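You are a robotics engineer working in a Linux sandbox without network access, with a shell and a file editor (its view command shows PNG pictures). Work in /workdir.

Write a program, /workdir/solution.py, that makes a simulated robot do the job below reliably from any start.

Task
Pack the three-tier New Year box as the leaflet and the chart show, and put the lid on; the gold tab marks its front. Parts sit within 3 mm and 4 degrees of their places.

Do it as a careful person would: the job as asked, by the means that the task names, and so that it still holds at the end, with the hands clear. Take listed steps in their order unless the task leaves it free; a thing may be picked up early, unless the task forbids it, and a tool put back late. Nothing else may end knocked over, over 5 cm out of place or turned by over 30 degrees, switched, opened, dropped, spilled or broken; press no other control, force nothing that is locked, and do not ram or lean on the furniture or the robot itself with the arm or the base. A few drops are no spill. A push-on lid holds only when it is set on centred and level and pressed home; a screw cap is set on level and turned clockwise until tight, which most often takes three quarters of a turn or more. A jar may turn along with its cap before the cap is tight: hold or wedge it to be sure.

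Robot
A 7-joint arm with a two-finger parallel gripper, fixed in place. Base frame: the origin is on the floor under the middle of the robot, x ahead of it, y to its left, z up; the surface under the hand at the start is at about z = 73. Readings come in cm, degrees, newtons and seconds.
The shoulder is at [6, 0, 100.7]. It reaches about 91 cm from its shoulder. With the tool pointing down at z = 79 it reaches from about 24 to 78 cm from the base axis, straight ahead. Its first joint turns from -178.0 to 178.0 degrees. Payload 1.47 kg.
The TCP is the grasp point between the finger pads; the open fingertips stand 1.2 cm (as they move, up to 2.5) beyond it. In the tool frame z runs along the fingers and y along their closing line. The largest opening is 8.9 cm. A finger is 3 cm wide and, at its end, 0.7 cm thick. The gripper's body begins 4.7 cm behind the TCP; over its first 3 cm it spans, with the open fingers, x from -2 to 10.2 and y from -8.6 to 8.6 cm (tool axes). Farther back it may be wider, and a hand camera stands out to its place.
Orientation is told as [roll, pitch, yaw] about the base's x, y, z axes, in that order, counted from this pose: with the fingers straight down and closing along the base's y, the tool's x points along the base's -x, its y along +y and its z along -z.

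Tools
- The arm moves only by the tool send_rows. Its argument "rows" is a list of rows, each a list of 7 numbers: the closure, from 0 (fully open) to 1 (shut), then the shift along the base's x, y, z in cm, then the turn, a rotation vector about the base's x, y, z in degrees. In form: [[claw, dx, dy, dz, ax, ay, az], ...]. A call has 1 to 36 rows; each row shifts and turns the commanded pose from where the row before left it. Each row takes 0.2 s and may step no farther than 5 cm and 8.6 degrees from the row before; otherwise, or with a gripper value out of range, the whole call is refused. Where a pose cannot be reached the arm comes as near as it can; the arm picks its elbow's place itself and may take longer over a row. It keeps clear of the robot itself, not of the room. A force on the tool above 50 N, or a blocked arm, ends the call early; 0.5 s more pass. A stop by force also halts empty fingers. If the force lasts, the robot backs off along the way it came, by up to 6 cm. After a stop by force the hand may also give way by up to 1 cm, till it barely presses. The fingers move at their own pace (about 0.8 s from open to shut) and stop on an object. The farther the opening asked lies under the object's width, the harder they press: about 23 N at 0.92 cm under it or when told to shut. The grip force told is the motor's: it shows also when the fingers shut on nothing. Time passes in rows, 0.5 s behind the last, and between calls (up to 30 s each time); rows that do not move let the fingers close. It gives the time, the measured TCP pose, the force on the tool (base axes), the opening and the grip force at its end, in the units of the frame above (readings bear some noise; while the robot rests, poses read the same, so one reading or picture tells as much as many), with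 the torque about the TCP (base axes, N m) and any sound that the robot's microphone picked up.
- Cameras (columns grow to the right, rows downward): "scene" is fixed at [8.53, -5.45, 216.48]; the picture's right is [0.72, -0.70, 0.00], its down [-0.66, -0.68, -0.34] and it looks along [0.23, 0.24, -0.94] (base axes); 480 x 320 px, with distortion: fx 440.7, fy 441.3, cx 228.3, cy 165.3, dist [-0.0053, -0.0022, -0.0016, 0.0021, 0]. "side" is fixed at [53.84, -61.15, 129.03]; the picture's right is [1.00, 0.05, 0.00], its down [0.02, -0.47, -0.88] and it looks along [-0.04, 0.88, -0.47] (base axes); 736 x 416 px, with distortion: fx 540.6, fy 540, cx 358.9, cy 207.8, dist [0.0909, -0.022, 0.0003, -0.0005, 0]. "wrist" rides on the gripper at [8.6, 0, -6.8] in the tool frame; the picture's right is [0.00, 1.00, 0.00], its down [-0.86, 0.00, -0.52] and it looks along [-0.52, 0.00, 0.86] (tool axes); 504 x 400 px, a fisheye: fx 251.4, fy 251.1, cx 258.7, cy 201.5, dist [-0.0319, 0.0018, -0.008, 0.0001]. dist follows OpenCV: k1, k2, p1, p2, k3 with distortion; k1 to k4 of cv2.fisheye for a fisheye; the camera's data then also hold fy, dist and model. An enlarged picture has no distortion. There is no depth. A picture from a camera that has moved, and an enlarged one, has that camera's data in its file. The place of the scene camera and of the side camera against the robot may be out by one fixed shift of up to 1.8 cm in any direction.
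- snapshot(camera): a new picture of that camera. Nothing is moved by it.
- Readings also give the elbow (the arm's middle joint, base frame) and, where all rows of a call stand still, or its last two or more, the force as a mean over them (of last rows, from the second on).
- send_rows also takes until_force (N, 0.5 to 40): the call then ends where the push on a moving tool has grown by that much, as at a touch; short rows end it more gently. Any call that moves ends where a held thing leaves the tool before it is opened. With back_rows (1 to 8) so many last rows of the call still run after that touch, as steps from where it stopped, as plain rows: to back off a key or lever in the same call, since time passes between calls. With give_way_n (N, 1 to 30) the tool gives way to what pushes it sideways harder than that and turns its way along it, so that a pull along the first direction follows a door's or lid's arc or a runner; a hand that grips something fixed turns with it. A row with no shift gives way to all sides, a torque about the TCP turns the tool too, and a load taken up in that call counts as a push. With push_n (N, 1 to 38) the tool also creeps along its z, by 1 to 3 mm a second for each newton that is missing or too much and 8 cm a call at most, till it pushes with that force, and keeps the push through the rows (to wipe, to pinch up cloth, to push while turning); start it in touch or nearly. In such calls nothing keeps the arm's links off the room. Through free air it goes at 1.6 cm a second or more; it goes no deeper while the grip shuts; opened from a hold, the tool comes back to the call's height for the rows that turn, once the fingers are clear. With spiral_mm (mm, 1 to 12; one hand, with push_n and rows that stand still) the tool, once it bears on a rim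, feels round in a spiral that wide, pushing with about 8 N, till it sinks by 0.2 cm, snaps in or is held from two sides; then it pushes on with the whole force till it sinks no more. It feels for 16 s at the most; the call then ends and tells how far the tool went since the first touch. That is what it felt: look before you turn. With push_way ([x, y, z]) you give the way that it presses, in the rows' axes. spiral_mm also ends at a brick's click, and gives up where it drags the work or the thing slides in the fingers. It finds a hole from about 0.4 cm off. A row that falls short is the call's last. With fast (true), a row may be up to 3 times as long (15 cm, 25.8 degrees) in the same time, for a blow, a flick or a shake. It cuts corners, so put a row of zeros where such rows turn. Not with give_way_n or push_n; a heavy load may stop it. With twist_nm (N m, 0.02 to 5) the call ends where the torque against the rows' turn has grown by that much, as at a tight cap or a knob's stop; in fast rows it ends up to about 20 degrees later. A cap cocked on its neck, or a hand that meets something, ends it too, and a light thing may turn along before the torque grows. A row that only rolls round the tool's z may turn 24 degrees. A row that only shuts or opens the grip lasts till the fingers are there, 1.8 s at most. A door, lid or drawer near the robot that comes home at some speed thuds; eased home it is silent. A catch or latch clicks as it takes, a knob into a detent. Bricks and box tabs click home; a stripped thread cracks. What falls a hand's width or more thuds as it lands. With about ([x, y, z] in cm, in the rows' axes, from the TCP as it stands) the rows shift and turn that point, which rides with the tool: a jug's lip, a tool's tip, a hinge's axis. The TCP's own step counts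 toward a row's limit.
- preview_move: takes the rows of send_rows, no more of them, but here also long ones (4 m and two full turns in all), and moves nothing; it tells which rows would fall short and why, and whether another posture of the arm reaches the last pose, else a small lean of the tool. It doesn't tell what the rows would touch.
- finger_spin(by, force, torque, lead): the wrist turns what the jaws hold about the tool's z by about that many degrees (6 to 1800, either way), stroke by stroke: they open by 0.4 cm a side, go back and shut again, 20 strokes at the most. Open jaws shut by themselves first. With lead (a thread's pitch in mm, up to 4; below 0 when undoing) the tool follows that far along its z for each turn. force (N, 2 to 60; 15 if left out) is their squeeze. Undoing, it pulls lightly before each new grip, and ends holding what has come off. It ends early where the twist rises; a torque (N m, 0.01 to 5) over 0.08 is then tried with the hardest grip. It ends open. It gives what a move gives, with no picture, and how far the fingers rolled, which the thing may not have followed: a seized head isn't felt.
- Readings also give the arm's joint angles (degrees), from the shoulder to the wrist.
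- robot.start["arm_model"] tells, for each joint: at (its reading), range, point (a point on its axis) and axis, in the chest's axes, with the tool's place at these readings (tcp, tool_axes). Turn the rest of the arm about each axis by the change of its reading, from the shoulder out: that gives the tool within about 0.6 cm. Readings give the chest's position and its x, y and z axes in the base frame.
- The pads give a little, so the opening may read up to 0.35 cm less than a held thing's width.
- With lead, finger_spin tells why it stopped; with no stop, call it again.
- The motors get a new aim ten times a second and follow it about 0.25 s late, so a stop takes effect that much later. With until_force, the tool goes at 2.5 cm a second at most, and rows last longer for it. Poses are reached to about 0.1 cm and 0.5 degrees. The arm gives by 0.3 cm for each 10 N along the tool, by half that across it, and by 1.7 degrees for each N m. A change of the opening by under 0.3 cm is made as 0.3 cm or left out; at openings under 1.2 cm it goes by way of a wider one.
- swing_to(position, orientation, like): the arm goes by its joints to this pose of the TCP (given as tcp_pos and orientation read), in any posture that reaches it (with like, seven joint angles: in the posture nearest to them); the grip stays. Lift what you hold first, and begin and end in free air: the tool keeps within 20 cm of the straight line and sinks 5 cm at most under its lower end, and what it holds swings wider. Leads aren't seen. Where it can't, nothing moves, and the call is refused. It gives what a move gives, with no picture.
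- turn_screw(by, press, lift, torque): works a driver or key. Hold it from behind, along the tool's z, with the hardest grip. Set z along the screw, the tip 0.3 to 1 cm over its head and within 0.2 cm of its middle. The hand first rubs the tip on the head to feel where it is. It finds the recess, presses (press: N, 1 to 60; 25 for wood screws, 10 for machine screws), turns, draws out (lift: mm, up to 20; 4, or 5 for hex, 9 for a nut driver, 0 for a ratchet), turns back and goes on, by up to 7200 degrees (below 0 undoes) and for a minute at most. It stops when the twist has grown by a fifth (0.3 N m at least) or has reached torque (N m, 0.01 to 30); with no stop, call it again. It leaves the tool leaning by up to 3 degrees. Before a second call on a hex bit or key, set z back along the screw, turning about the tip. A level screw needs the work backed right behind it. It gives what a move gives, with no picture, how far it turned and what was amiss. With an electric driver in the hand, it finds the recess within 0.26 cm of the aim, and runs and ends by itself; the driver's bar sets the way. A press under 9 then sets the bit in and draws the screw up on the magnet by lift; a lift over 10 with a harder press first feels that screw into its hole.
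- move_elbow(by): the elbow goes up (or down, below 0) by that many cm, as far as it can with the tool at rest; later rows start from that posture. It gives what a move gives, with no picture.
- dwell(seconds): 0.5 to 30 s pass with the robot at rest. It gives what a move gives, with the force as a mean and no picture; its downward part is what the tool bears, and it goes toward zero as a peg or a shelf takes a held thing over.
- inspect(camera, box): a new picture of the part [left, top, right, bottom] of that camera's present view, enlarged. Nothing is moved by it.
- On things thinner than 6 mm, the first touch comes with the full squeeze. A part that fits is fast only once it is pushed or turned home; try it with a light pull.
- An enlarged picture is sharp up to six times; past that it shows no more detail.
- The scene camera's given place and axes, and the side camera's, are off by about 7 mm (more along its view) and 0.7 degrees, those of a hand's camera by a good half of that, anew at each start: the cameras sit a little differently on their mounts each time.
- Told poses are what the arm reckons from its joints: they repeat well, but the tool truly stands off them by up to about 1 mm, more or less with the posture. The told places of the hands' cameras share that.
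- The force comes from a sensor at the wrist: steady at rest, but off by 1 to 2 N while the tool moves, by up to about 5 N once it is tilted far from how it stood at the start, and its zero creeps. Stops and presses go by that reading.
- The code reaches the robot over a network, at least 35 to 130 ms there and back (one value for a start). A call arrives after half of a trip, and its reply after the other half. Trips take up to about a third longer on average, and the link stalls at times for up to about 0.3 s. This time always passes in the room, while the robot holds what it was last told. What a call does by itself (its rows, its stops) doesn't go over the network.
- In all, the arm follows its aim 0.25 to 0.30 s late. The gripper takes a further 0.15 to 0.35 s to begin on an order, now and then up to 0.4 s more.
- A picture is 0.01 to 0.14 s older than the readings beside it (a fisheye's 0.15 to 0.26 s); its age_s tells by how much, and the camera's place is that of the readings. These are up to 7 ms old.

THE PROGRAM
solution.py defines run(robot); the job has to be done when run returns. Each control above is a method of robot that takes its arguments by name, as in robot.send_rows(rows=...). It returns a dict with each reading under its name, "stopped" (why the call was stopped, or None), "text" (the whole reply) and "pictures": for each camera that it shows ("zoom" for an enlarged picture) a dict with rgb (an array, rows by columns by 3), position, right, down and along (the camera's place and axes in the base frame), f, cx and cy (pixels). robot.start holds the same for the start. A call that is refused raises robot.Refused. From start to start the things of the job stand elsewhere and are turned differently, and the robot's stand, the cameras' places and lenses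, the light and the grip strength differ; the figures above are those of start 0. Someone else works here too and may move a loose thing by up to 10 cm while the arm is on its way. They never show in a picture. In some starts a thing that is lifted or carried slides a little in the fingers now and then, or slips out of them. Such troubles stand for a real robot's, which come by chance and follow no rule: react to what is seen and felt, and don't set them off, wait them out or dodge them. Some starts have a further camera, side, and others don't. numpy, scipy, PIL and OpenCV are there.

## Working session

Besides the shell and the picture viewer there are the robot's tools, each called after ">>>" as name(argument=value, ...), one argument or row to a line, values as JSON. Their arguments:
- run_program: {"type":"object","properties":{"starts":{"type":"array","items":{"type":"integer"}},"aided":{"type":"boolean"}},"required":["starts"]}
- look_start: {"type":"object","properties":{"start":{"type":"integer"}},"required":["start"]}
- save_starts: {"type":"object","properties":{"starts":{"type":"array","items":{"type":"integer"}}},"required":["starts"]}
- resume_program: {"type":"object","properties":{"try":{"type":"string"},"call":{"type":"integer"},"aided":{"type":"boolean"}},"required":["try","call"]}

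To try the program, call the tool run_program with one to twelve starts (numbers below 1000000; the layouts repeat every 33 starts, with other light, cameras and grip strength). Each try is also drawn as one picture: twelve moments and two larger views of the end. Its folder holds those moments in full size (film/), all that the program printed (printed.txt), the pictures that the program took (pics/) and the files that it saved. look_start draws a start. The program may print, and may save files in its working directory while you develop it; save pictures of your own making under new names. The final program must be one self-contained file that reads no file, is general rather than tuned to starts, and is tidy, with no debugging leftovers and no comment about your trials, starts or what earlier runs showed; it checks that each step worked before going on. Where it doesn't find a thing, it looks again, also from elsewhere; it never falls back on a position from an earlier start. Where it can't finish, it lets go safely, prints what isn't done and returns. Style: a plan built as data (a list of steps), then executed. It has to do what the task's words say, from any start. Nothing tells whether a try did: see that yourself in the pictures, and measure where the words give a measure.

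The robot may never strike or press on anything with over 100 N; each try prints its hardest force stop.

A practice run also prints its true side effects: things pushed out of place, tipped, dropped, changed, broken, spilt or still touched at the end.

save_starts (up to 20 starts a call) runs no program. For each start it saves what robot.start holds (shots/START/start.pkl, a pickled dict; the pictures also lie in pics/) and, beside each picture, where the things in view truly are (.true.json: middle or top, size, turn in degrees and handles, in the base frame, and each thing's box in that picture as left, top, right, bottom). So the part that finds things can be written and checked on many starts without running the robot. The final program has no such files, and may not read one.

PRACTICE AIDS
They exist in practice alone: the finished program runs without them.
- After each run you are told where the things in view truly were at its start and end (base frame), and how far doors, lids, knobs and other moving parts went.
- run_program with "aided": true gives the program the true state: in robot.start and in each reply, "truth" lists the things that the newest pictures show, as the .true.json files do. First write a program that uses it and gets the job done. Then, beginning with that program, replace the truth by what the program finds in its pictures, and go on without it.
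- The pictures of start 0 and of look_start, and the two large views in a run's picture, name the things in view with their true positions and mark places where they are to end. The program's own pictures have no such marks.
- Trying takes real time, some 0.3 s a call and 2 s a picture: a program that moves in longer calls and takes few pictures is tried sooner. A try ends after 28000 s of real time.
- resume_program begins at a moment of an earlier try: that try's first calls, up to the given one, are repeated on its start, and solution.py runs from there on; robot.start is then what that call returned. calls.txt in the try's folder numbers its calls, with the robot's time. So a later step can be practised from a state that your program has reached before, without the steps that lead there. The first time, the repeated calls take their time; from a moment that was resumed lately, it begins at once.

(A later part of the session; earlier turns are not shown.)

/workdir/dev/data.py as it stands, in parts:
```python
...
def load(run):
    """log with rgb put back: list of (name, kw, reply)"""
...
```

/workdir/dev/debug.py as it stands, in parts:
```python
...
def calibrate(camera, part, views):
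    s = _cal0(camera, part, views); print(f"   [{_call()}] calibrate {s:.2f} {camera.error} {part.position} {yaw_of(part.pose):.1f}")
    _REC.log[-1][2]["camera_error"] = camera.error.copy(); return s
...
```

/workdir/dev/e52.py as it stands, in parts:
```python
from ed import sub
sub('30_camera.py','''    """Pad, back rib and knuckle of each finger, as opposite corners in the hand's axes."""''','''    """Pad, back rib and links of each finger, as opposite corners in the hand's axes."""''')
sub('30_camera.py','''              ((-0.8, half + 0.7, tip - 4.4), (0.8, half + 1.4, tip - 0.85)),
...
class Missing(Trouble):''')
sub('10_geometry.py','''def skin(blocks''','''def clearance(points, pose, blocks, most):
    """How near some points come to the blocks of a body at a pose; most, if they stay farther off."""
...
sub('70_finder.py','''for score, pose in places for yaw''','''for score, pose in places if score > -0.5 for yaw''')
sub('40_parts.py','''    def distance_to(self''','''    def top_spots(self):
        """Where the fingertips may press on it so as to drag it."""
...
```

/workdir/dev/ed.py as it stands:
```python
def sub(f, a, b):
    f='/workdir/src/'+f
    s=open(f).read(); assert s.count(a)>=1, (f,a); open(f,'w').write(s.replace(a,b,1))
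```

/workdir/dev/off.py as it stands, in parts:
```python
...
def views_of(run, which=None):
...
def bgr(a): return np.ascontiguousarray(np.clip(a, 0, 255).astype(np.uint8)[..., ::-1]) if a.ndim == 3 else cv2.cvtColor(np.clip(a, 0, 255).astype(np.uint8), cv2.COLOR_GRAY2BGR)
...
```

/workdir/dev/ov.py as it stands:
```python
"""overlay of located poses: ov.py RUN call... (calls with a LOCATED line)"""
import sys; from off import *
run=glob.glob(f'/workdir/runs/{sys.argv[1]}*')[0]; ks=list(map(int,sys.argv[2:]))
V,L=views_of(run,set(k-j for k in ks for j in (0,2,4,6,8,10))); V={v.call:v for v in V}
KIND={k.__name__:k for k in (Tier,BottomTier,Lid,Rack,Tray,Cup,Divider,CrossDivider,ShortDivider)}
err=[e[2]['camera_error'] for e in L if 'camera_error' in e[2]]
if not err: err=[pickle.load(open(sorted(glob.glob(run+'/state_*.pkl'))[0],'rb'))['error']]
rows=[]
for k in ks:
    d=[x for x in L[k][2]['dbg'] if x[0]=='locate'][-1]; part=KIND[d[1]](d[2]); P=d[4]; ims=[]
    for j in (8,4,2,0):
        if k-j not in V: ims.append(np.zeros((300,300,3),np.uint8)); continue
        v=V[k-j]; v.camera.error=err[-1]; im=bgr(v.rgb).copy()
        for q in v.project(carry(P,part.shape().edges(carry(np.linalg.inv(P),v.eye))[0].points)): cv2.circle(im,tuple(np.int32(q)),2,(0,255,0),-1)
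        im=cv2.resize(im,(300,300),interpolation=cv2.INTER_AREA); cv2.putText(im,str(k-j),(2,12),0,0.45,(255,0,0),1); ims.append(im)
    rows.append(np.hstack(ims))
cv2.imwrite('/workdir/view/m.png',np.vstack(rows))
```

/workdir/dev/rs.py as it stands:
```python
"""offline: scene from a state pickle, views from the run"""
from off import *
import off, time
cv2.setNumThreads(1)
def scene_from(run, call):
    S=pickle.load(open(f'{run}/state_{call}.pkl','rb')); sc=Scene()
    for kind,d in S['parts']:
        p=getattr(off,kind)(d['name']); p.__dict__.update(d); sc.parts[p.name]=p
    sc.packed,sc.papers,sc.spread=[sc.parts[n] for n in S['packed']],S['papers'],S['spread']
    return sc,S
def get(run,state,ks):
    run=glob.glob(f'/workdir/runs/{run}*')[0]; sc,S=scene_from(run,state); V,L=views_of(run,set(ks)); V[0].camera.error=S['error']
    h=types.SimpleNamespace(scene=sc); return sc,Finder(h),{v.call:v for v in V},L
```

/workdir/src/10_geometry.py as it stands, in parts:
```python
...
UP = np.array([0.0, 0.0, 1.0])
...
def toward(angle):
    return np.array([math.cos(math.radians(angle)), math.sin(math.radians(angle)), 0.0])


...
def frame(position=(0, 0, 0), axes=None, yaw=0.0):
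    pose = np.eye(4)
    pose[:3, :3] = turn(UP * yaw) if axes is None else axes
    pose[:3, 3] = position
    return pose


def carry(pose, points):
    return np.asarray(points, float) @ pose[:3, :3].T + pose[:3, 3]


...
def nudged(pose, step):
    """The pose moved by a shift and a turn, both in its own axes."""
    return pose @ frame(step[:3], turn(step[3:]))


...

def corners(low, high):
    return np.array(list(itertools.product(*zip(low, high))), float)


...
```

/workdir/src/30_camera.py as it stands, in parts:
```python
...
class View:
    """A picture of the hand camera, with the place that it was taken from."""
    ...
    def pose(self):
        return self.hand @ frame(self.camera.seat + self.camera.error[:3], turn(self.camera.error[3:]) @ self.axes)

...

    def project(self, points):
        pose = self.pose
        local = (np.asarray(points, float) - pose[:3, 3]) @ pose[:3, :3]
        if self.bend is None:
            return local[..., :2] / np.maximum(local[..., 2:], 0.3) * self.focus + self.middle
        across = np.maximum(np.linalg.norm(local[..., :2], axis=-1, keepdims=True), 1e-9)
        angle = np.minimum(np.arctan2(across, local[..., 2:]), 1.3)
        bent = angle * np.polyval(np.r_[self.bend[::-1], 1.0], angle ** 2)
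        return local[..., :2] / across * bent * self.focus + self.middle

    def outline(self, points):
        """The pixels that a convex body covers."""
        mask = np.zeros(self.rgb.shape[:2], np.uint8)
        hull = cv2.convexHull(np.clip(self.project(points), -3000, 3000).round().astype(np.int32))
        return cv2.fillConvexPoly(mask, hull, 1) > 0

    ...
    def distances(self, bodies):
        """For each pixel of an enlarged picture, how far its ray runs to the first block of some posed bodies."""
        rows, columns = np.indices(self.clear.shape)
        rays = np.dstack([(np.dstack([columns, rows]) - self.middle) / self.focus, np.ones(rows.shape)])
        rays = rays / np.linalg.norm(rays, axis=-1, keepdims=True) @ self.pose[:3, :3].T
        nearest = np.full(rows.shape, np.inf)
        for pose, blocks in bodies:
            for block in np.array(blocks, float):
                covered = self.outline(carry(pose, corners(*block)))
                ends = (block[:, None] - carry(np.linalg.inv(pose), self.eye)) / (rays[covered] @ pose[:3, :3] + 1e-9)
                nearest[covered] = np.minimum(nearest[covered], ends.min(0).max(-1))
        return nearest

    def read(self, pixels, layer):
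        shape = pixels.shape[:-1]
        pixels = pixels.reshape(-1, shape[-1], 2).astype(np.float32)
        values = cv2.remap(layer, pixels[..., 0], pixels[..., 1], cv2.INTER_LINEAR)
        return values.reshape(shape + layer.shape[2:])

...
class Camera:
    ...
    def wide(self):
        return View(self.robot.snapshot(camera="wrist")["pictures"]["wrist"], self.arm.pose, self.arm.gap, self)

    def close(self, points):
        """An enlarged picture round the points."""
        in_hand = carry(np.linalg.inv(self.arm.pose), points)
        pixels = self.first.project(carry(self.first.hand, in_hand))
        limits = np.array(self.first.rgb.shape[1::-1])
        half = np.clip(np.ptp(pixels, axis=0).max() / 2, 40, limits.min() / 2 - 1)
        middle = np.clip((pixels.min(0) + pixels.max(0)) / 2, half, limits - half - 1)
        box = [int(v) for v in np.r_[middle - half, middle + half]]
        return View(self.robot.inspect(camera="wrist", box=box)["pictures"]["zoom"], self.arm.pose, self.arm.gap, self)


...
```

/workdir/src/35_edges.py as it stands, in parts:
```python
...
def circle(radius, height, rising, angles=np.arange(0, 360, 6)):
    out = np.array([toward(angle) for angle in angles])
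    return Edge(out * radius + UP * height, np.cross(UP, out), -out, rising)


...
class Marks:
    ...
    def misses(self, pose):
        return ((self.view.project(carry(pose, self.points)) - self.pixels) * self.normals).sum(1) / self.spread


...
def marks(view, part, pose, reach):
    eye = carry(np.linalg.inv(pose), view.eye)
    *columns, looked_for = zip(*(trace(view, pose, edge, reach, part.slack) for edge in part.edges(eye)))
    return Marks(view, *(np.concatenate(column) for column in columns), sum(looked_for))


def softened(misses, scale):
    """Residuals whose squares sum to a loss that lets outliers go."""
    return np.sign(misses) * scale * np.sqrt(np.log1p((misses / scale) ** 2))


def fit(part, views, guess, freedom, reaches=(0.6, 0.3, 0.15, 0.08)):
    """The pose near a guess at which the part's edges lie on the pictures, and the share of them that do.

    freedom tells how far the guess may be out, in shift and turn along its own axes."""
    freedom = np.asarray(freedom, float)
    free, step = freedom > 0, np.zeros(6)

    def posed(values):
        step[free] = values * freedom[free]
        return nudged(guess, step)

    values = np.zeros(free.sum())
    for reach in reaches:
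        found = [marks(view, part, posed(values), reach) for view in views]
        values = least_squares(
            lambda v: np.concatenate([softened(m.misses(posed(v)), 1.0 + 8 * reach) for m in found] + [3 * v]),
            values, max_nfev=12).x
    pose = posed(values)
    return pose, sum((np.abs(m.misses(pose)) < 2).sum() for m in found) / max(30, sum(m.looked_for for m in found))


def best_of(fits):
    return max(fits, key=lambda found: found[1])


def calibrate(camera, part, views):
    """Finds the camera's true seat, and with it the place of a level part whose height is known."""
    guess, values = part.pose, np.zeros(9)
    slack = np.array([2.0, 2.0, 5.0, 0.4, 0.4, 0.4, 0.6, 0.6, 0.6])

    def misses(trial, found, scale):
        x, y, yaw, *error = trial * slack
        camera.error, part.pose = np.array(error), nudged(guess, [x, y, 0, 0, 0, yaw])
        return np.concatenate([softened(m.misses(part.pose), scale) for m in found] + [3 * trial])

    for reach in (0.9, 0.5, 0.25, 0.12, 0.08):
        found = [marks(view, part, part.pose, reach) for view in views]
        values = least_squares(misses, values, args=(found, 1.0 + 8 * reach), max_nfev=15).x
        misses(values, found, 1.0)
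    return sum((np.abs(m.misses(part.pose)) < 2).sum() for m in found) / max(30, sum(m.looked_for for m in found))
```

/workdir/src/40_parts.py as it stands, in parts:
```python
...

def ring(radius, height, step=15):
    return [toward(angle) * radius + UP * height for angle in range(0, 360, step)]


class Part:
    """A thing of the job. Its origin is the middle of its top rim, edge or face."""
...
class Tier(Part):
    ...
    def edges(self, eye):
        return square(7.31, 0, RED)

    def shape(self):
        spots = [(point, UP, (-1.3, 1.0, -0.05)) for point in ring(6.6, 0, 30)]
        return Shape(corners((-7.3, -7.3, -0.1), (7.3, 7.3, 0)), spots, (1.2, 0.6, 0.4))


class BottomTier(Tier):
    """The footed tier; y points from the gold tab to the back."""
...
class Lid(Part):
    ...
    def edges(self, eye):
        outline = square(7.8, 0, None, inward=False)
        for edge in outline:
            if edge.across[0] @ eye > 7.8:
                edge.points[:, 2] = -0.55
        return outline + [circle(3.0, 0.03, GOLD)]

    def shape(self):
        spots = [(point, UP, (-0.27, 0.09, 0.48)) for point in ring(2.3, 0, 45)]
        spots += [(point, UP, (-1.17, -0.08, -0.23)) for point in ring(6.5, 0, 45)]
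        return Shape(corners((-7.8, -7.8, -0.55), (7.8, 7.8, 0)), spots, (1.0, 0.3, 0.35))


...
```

View /workdir/view/m.png

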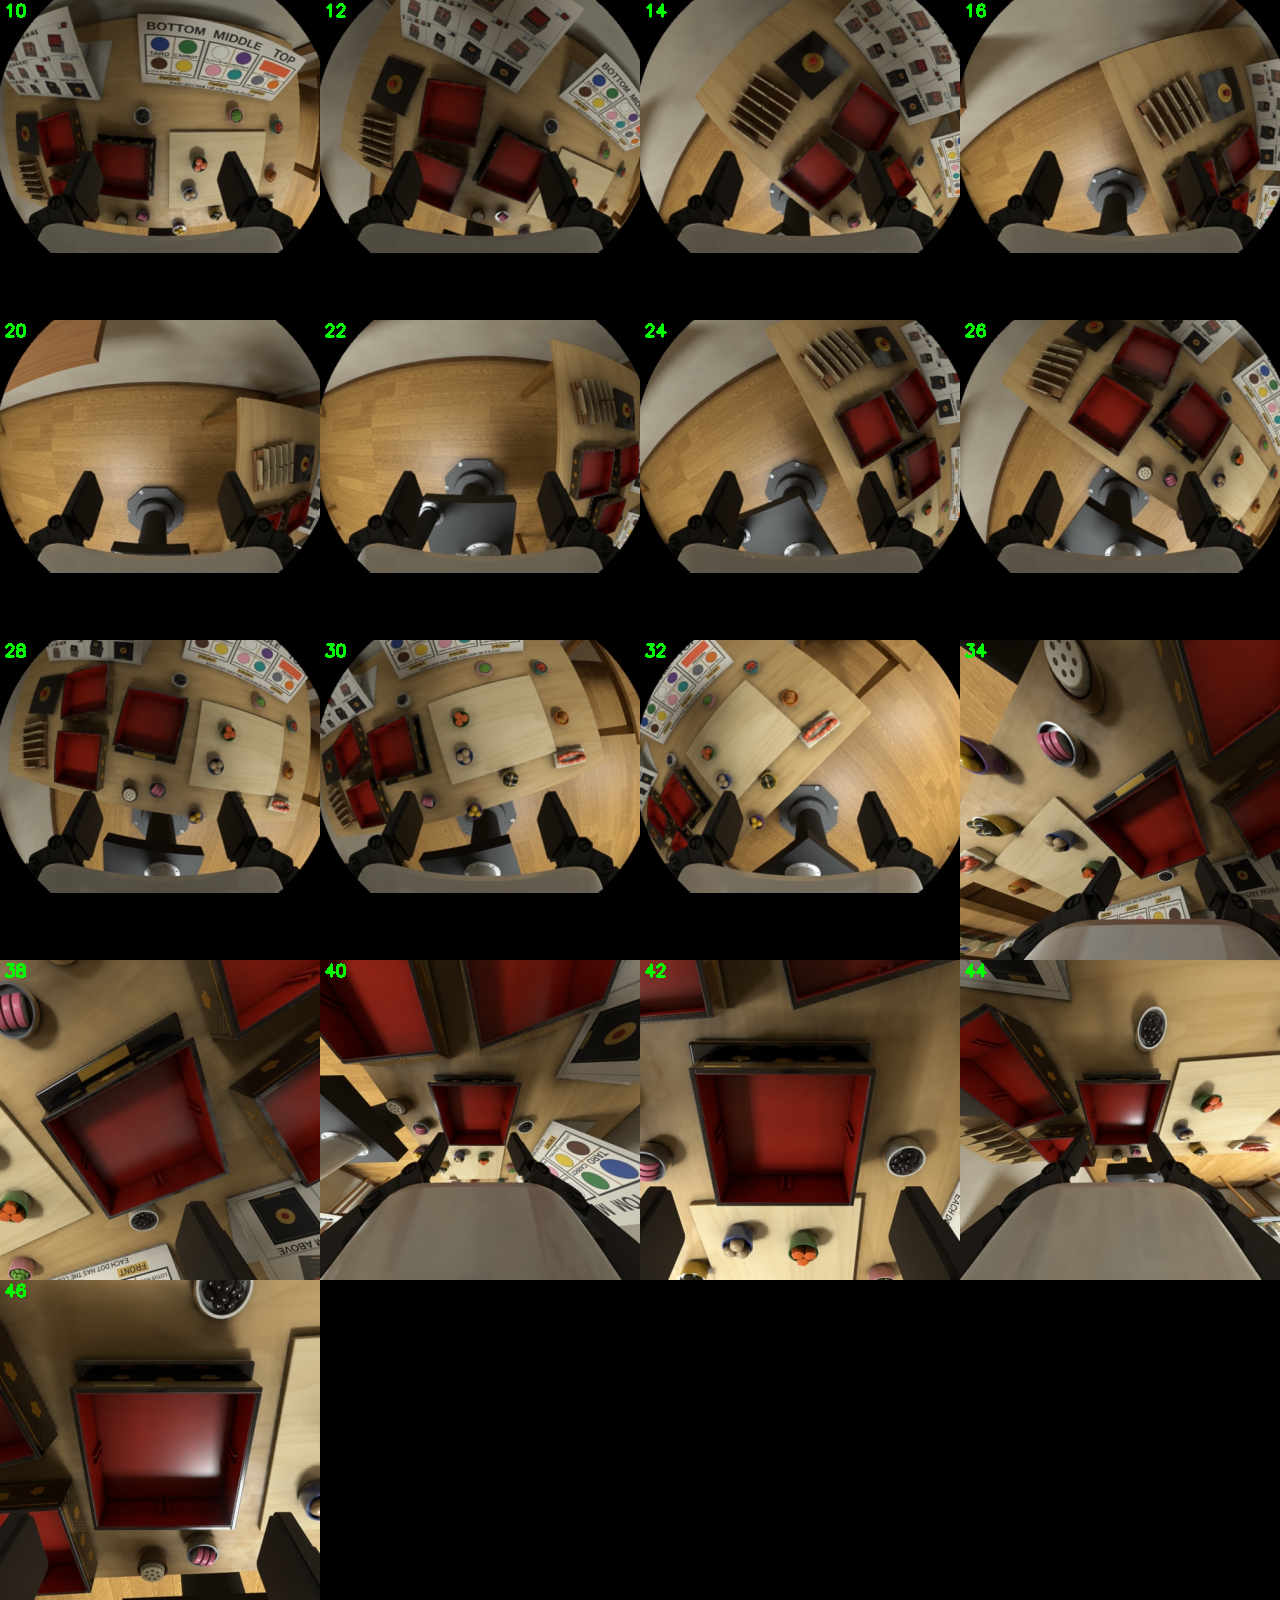

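```bash
cd /workdir/dev; grep -h calibrate ../runs/029*/printed.txt ../runs/030*/printed.txt | cut -c1-90; cat > t52.py <<'E'
from rs import *
np.set_printoptions(precision=2,suppress=True,linewidth=200)
for r,ks,P in (('030_start81',range(33,51),None),('030_start80',range(28,48),None)):
    run=glob.glob('/workdir/runs/'+r)[0]; V,L=views_of(run,set(ks)); V=[v for v in V if v.bend is None][:8]; cam=V[0].camera
    print(cam.first.focus, cam.first.middle, cam.first.bend, cam.first.rgb.shape)
    t=[x for x in L[V[0].call][2]['truth'] if 'footed' in x['name']][0]
    box=BottomTier('b',frame(np.r_[t['centre'][:2],80]-toward(t['yaw']-90)*0.4,yaw=t['yaw']))
    print(box.position); print(calibrate(cam,box,V),box.position,cam.error)
    ims=[]
    for v in V:
        m=marks(v,box,box.pose,0.08); print(v.call,L[v.call][1]['box'],v.focus,v.middle,v.rgb.shape,m.looked_for,len(m.points),(abs(m.misses(box.pose))<2).sum())
        im=bgr(v.rgb).copy()
        for e in box.edges(None):
            for q in v.project(carry(box.pose,e.points)): cv2.circle(im,tuple(np.int32(q)),1,(0,255,0),-1)
        ims.append(cv2.resize(im,(500,500)))
    if '81' in r: cv2.imwrite('/workdir/view/m.png',np.vstack([np.hstack(ims[:3]),np.hstack(ims[3:6])]))
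E
python3 t52.py
```

```text
   [50] calibrate 0.97 [-0.34  0.09  0.09 -0.16  0.21  0.19] [44.96 31.92 80.  ] 38.1
   [44] calibrate 0.99 [ 0.28 -0.39 -0.57  0.26  0.23 -0.34] [51.84  0.83 80.  ] 4.1
   [50] calibrate 0.98 [-0.08 -0.01 -0.43 -0.41  0.16  0.81] [44.63 39.85 80.  ] 44.9
   [44] calibrate 0.98 [-0.13 -0.07 -0.6  -0.12  0.06  0.31] [55.36  5.7  80.  ] 1.9
   [48] calibrate 0.99 [-0.26 -0.01  0.16 -0.27  0.08  0.18] [51.31  1.78 80.  ] 5.6
   [44] calibrate 0.98 [ 0.1  -0.24 -0.85 -0.22  0.08  0.06] [41.39 34.07 80.  ] 36.1
   [44] calibrate 0.98 [ 0.42  0.23 -0.56 -0.06  0.02  0.22] [37.29 15.37 80.  ] 14.7
   [50] calibrate 0.97 [ 0.28  0.23 -0.22  0.11  0.27 -0.15] [46.74 32.36 80.  ] 40.9
   [44] calibrate 0.96 [-0.46  0.46 -0.41  0.15  0.3  -0.04] [49.68  0.36 80.  ] 5.4
   [50] calibrate 1.00 [-0.52  0.08  0.08  0.2  -0.15  0.08] [42.25 38.14 80.  ] 45.5
   [46] calibrate 0.96 [-0.06 -0.24  0.26  0.16  0.18  0.24] [48.97 37.75 80.  ] 46.7
   [44] calibrate 0.97 [ 0.14  0.21 -0.35 -0.14  0.09  0.13] [41.44 11.18 80.  ] 82.6
   [51] calibrate 1.00 [-0.13 -0.12  0.17  0.12 -0.35 -0.24] [45.35 39.64 80.  ] 48.5
   [48] calibrate 0.94 [-0.2   0.05 -0.53  0.27  0.41  0.1 ] [52.1  -4.38 80.  ] -1.9
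   [50] calibrate 0.52 [-0.07 -0.07  0.02 -0.46 -0.27  0.18] [55.46 11.23 80.  ] 86.1
   [98] calibrate 0.51 [-0.06 -0.03  0.01 -0.44 -0.24  0.3 ] [55.45 11.23 80.  ] -4.1
   [146] calibrate 0.52 [-0.08 -0.06  0.   -0.44 -0.2   0.09] [55.44 11.22 80.  ] 86.1
   [194] calibrate 0.52 [-0.07 -0.06  0.   -0.43 -0.19  0.14] [55.48 11.24 80.  ] 86.1
   [44] calibrate 0.96 [ 0.32  0.31 -0.39  0.25  0.51  0.34] [47.18 41.35 80.  ] 43.2
[251.4 251.1] [258.7 201.5] [-0.03  0.   -0.01  0.  ] (400, 504, 3)
[55.   10.78 80.  ]
0.9906621392190152 [54.97 10.8  80.  ] [-0.55  0.39  0.01 -0.31 -0.19 -0.13]
34 [56, 0, 426, 370] [147.5 147.5] [316.1 316.1] (504, 504, 3) 145 145 145
38 [175, 49, 426, 300] [355.9 355.9] [148.2 321.7] (504, 504, 3) 156 156 156
40 [77, 0, 449, 371] [117.5 117.5] [251.8 251.8] (504, 504, 3) 139 139 139
42 [140, 64, 384, 309] [411.4 411.4] [243.4 289.5] (504, 504, 3) 156 156 156
44 [76, 0, 441, 364] [117.5 117.5] [251.8 251.8] (504, 504, 3) 131 131 127
46 [139, 64, 378, 303] [422.1 422.1] [252.4 296.7] (504, 504, 3) 156 156 149
48 [68, 0, 440, 371] [117.5 117.5] [251.8 251.8] (504, 504, 3) 139 139 139
50 [132, 64, 377, 309] [409.1 409.1] [262.6 289.4] (504, 504, 3) 156 156 156
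[251.4 251.1] [258.7 201.5] [-0.03  0.   -0.01  0.  ] (400, 504, 3)
[52.1  -4.31 80.  ]
0.94180407371484 [52.1  -4.38 80.  ] [-0.19  0.06 -0.54  0.02  0.41  0.64]
32 [78, 4, 441, 367] [117.5 117.5] [251.8 251.8] (504, 504, 3) 132 132 132
36 [140, 70, 377, 307] [432.3 432.3] [252.4 284.8] (504, 504, 3) 156 156 156
38 [77, 0, 449, 371] [117.5 117.5] [251.8 251.8] (504, 504, 3) 134 133 114
40 [139, 65, 384, 310] [410.2 410.2] [244.6 286.9] (504, 504, 3) 156 156 122
42 [76, 0, 439, 363] [117.5 117.5] [251.8 251.8] (504, 504, 3) 141 140 137
44 [139, 65, 378, 304] [423.1 423.1] [252.3 294.3] (504, 504, 3) 156 156 156
46 [65, 0, 452, 387] [117.5 117.5] [251.8 251.8] (504, 504, 3) 156 155 155
```

View /workdir/view/m.png

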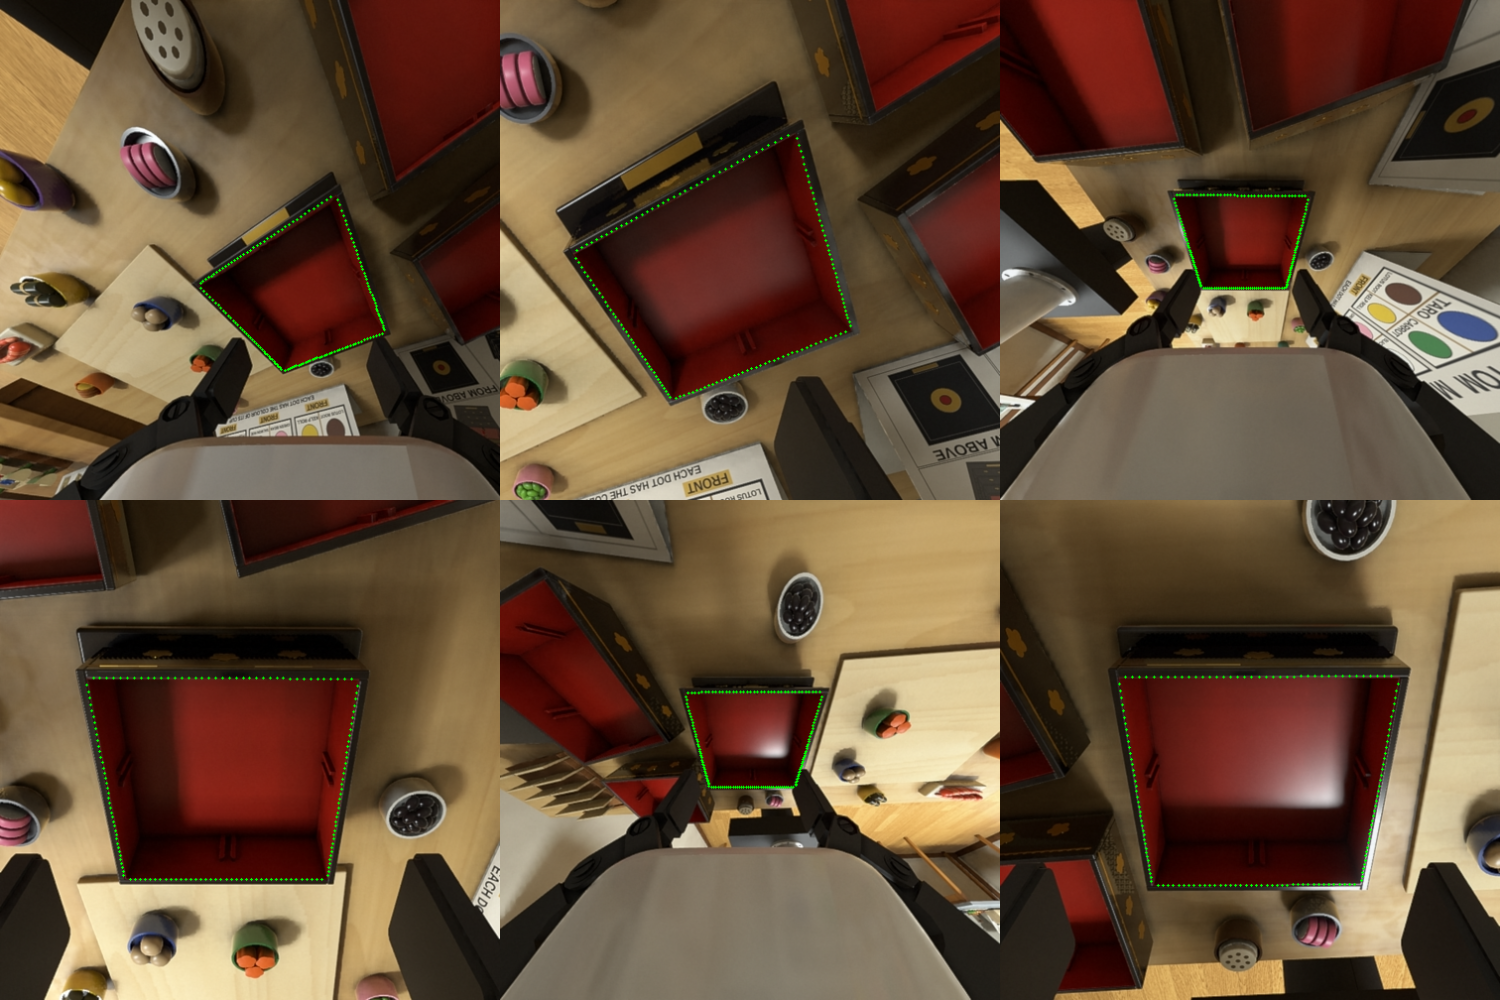

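```bash
cd /workdir/dev; cat > /tmp/e.py <<'E'
from ed import sub
s=open('/workdir/src/35_edges.py').read(); i=s.index('def calibrate(')
s=s[:i]+'''def calibrate(camera, part, views):
    """Finds the camera's true seat, and with it the place of a level part whose height is known. Gives the support."""
    guess, slack, results = part.pose, np.array([2.0, 2.0, 5.0, 0.4, 0.4, 0.4, 0.6, 0.6, 0.6]), []

    def misses(trial, found, scale):
        x, y, yaw, *error = trial * slack
        camera.error, part.pose = np.array(error), nudged(guess, [x, y, 0, 0, 0, yaw])
        return np.concatenate([softened(m.misses(part.pose), scale) for m in found] + [3 * trial])

    for box, seat in itertools.product([0 * UP] + ring(0.7, 0, 60), [0 * UP] + ring(0.6, 0, 90)):
        values, found = np.r_[box, seat, 0, 0, 0] / slack, []
        for reach in (0.9, 0.5, 0.25, 0.12, 0.08):
            misses(values, [], 1.0)
            found = [marks(view, part, part.pose, reach) for view in views]
            values = least_squares(misses, values, args=(found, 1.0 + 8 * reach), max_nfev=15).x
        misses(values, [], 1.0)
        results.append((values, support_of(found, part.pose)))
        if results[-1][1] > 0.9:
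            break
    values, support = best_of(results)
    misses(values, [], 1.0)
    return support
'''
s=s.replace('''    pose = posed(values)
    return pose, sum((np.abs(m.misses(pose)) < 2).sum() for m in found) / max(30, sum(m.looked_for for m in found))
''','''    return posed(values), support_of(found, posed(values))
''')
s=s.replace('''def fit(part''','''def support_of(found, pose):
    return sum((np.abs(m.misses(pose)) < 2).sum() for m in found) / max(30, sum(m.looked_for for m in found))


def fit(part''')
open('/workdir/src/35_edges.py','w').write(s)
sub('40_parts.py','''def ring(radius, height, step=15):
    return [toward(angle) * radius + UP * height for angle in range(0, 360, step)]


''','')
sub('10_geometry.py','''def corners(''','''def ring(radius, height, step=15):
    return [toward(angle) * radius + UP * height for angle in range(0, 360, step)]


def corners(''')
sub('30_camera.py','''        """An enlarged picture round the points."""''','''        """An enlarged picture round the points, unless they fill most of the view."""''')
sub('30_camera.py','''        half = np.clip(np.ptp(pixels, axis=0).max() / 2, 40, limits.min() / 2 - 1)
''','''        half = max(np.ptp(pixels, axis=0).max() / 2, 40)
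        if half > 160:
            return self.wide()
''')
E
PYTHONPATH=. python3 /tmp/e.py
cat > t52.py <<'E'
from rs import *
np.set_printoptions(precision=2,suppress=True,linewidth=200)
rng=np.random.default_rng(0)
for r,ks in (('030_start81',range(33,51)),('030_start80',range(28,50)),('029_start76',range(30,51))):
    run=glob.glob('/workdir/runs/'+r)[0]; V,L=views_of(run,set(ks)); V=[v for v in V if v.bend is None][:8]; cam=V[0].camera
    t=[x for x in L[V[0].call][2]['truth'] if 'footed' in x['name']][0]
    for k in range(8):
        box=BottomTier('b',frame(np.r_[t['centre'][:2],80]-toward(t['yaw']-90)*0.4+toward(45*k)*1.1,yaw=t['yaw']+rng.normal()*1.5)); t0=time.time()
        print(r,'%.2f'%calibrate(cam,box,V),box.position,cam.error,'%.1fs'%(time.time()-t0))
import collections
H=collections.Counter()
for run in glob.glob('/workdir/runs/029*')+glob.glob('/workdir/runs/030*'):
    for n,kw,r in load(run):
        if n=='inspect': b=kw['box']; H[((b[2]-b[0])//20*10, int(r['pictures']['zoom']['f'])//50*50 if b[2]-b[0]>240 else 0)]+=1
print(sorted(H.items()))
E
python3 t52.py
```

```text
030_start81 0.99 [54.97 10.8  80.  ] [-0.55  0.39  0.01 -0.31 -0.19 -0.13] 0.4s
030_start81 0.99 [54.97 10.8  80.  ] [-0.55  0.39  0.01 -0.31 -0.19 -0.13] 0.6s
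030_start81 0.99 [54.97 10.8  80.  ] [-0.55  0.39  0.01 -0.31 -0.19 -0.13] 0.2s
030_start81 0.99 [54.97 10.8  80.  ] [-0.55  0.39  0.01 -0.31 -0.19 -0.13] 0.3s
030_start81 0.99 [54.97 10.8  80.  ] [-0.55  0.39  0.01 -0.31 -0.19 -0.13] 0.2s
030_start81 0.99 [54.97 10.8  80.  ] [-0.55  0.39  0.01 -0.31 -0.19 -0.13] 1.3s
030_start81 0.99 [54.97 10.8  80.  ] [-0.55  0.39  0.01 -0.31 -0.19 -0.13] 0.3s
030_start81 0.99 [54.97 10.8  80.  ] [-0.55  0.39  0.01 -0.31 -0.19 -0.13] 0.4s
030_start80 0.94 [52.1  -4.38 80.  ] [-0.2   0.05 -0.53  0.27  0.41  0.1 ] 0.9s
030_start80 0.94 [52.1  -4.38 80.  ] [-0.2   0.05 -0.53  0.27  0.41  0.1 ] 0.3s
030_start80 0.94 [52.1  -4.38 80.  ] [-0.2   0.05 -0.53  0.27  0.41  0.1 ] 1.2s
030_start80 0.94 [52.1  -4.38 80.  ] [-0.2   0.05 -0.53  0.27  0.41  0.1 ] 0.8s
030_start80 0.94 [52.1  -4.38 80.  ] [-0.2   0.05 -0.53  0.27  0.4   0.1 ] 1.0s
030_start80 0.94 [52.1  -4.38 80.  ] [-0.2   0.05 -0.53  0.27  0.41  0.1 ] 0.8s
030_start80 0.94 [52.1  -4.38 80.  ] [-0.2   0.05 -0.53  0.27  0.41  0.1 ] 0.9s
030_start80 0.94 [52.1  -4.38 80.  ] [-0.2   0.05 -0.53  0.27  0.41  0.1 ] 0.8s
029_start76 1.00 [42.25 38.14 80.  ] [-0.52  0.08  0.08  0.2  -0.15  0.08] 0.7s
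029_start76 1.00 [42.25 38.14 80.  ] [-0.52  0.08  0.08  0.2  -0.15  0.08] 0.5s
029_start76 1.00 [42.25 38.14 80.  ] [-0.52  0.08  0.08  0.2  -0.15  0.08] 0.7s
029_start76 1.00 [42.25 38.14 80.  ] [-0.52  0.08  0.08  0.2  -0.15  0.08] 0.2s
029_start76 1.00 [42.25 38.14 80.  ] [-0.52  0.08  0.08  0.2  -0.15  0.08] 0.5s
029_start76 1.00 [42.25 38.14 80.  ] [-0.52  0.08  0.08  0.2  -0.15  0.08] 0.7s
029_start76 1.00 [42.25 38.14 80.  ] [-0.52  0.08  0.08  0.2  -0.15  0.08] 0.7s
029_start76 1.00 [42.25 38.14 80.  ] [-0.52  0.08  0.08  0.2  -0.15  0.08] 0.2s
[((40, 0), 405), ((50, 0), 177), ((60, 0), 335), ((70, 0), 435), ((80, 0), 246), ((90, 0), 47), ((100, 0), 60), ((110, 0), 97), ((120, 0), 5), ((120, 150), 1), ((120, 300), 4), ((120, 350), 50), ((120, 400), 24), ((130, 100), 9), ((130, 150), 26), ((130, 250), 4), ((130, 300), 34), ((130, 350), 3), ((140, 100), 2), ((140, 300), 4), ((160, 200), 3), ((170, 150), 2), ((180, 100), 61), ((180, 150), 1), ((190, 100), 13)]
```

```bash
cd /workdir/dev; cat > /tmp/e.py <<'E'
from ed import sub
sub('30_camera.py','''unless they fill most of the view."""''','''or a plain one where that shows them larger."""''')
sub('30_camera.py','''        half = max(np.ptp(pixels, axis=0).max() / 2, 40)
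        if half > 160:
            return self.wide()
''','''        half = np.clip(np.ptp(pixels, axis=0).max() / 2, 40, limits.min() / 2 - 1)
''')
sub('30_camera.py','''        return View(self.robot.inspect(camera="wrist", box=box)["pictures"]["zoom"], self.arm.pose, self.arm.gap, self)
''','''        picture = self.robot.inspect(camera="wrist", box=box)["pictures"]["zoom"] if half < 160 else {"f": 0}
        return View(picture, self.arm.pose, self.arm.gap, self) if picture["f"] > self.first.focus[0] else self.wide()
''')
sub('30_camera.py','''        """For each pixel of an enlarged picture, how far its ray runs to the first block of some posed bodies."""
        rows, columns = np.indices(self.clear.shape)
        rays = np.dstack([(np.dstack([columns, rows]) - self.middle) / self.focus, np.ones(rows.shape)])
        rays = rays / np.linalg.norm(rays, axis=-1, keepdims=True) @ self.pose[:3, :3].T
        nearest = np.full(rows.shape, np.inf)
''','''        """For each pixel, how far its ray runs to the first block of some posed bodies."""
        rays, nearest = self.rays(), np.full(self.clear.shape, np.inf)
''')
sub('30_camera.py','''    def outline(self, points):''','''    def rays(self):
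        """The direction in which each pixel looks."""
        offsets = (np.dstack(np.indices(self.rgb.shape[:2])[::-1]) - self.middle) / self.focus
        across, angles = np.linalg.norm(offsets, axis=-1, keepdims=True) + 1e-9, np.linspace(0, 1.3, 131)
        angle = np.arctan(across) if self.bend is None else np.interp(across, self.bent(angles), angles)
        return np.dstack([offsets / across * np.sin(angle), np.cos(angle)]) @ self.pose[:3, :3].T

    def outline(self, points):''')
sub('30_camera.py','''        angle = np.minimum(np.arctan2(across, local[..., 2:]), 1.3)
        bent = angle * np.polyval(np.r_[self.bend[::-1], 1.0], angle ** 2)
        return local[..., :2] / across * bent * self.focus + self.middle
''','''        angle = np.minimum(np.arctan2(across, local[..., 2:]), 1.3)
        return local[..., :2] / across * self.bent(angle) * self.focus + self.middle
''')
sub('30_camera.py','''    def project(self, points):''','''    def bent(self, angle):
        return angle * np.polyval(np.r_[self.bend[::-1], 1.0], angle ** 2)

    def project(self, points):''')
E
PYTHONPATH=. python3 /tmp/e.py; python3 ov.py 030_start77 149 581 265 402; cp ../view/m.png ../view/m1.png;  python3 ov.py 030_start79 109 133; cp ../view/m.png /tmp/a.png; python3 ov.py 030_start82 137 149; python3 -c "
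import cv2,numpy as np; cv2.imwrite('/workdir/view/m.png',np.vstack([cv2.imread('/tmp/a.png'),cv2.imread('/workdir/view/m.png')]))"
```

```text
(no output)
```

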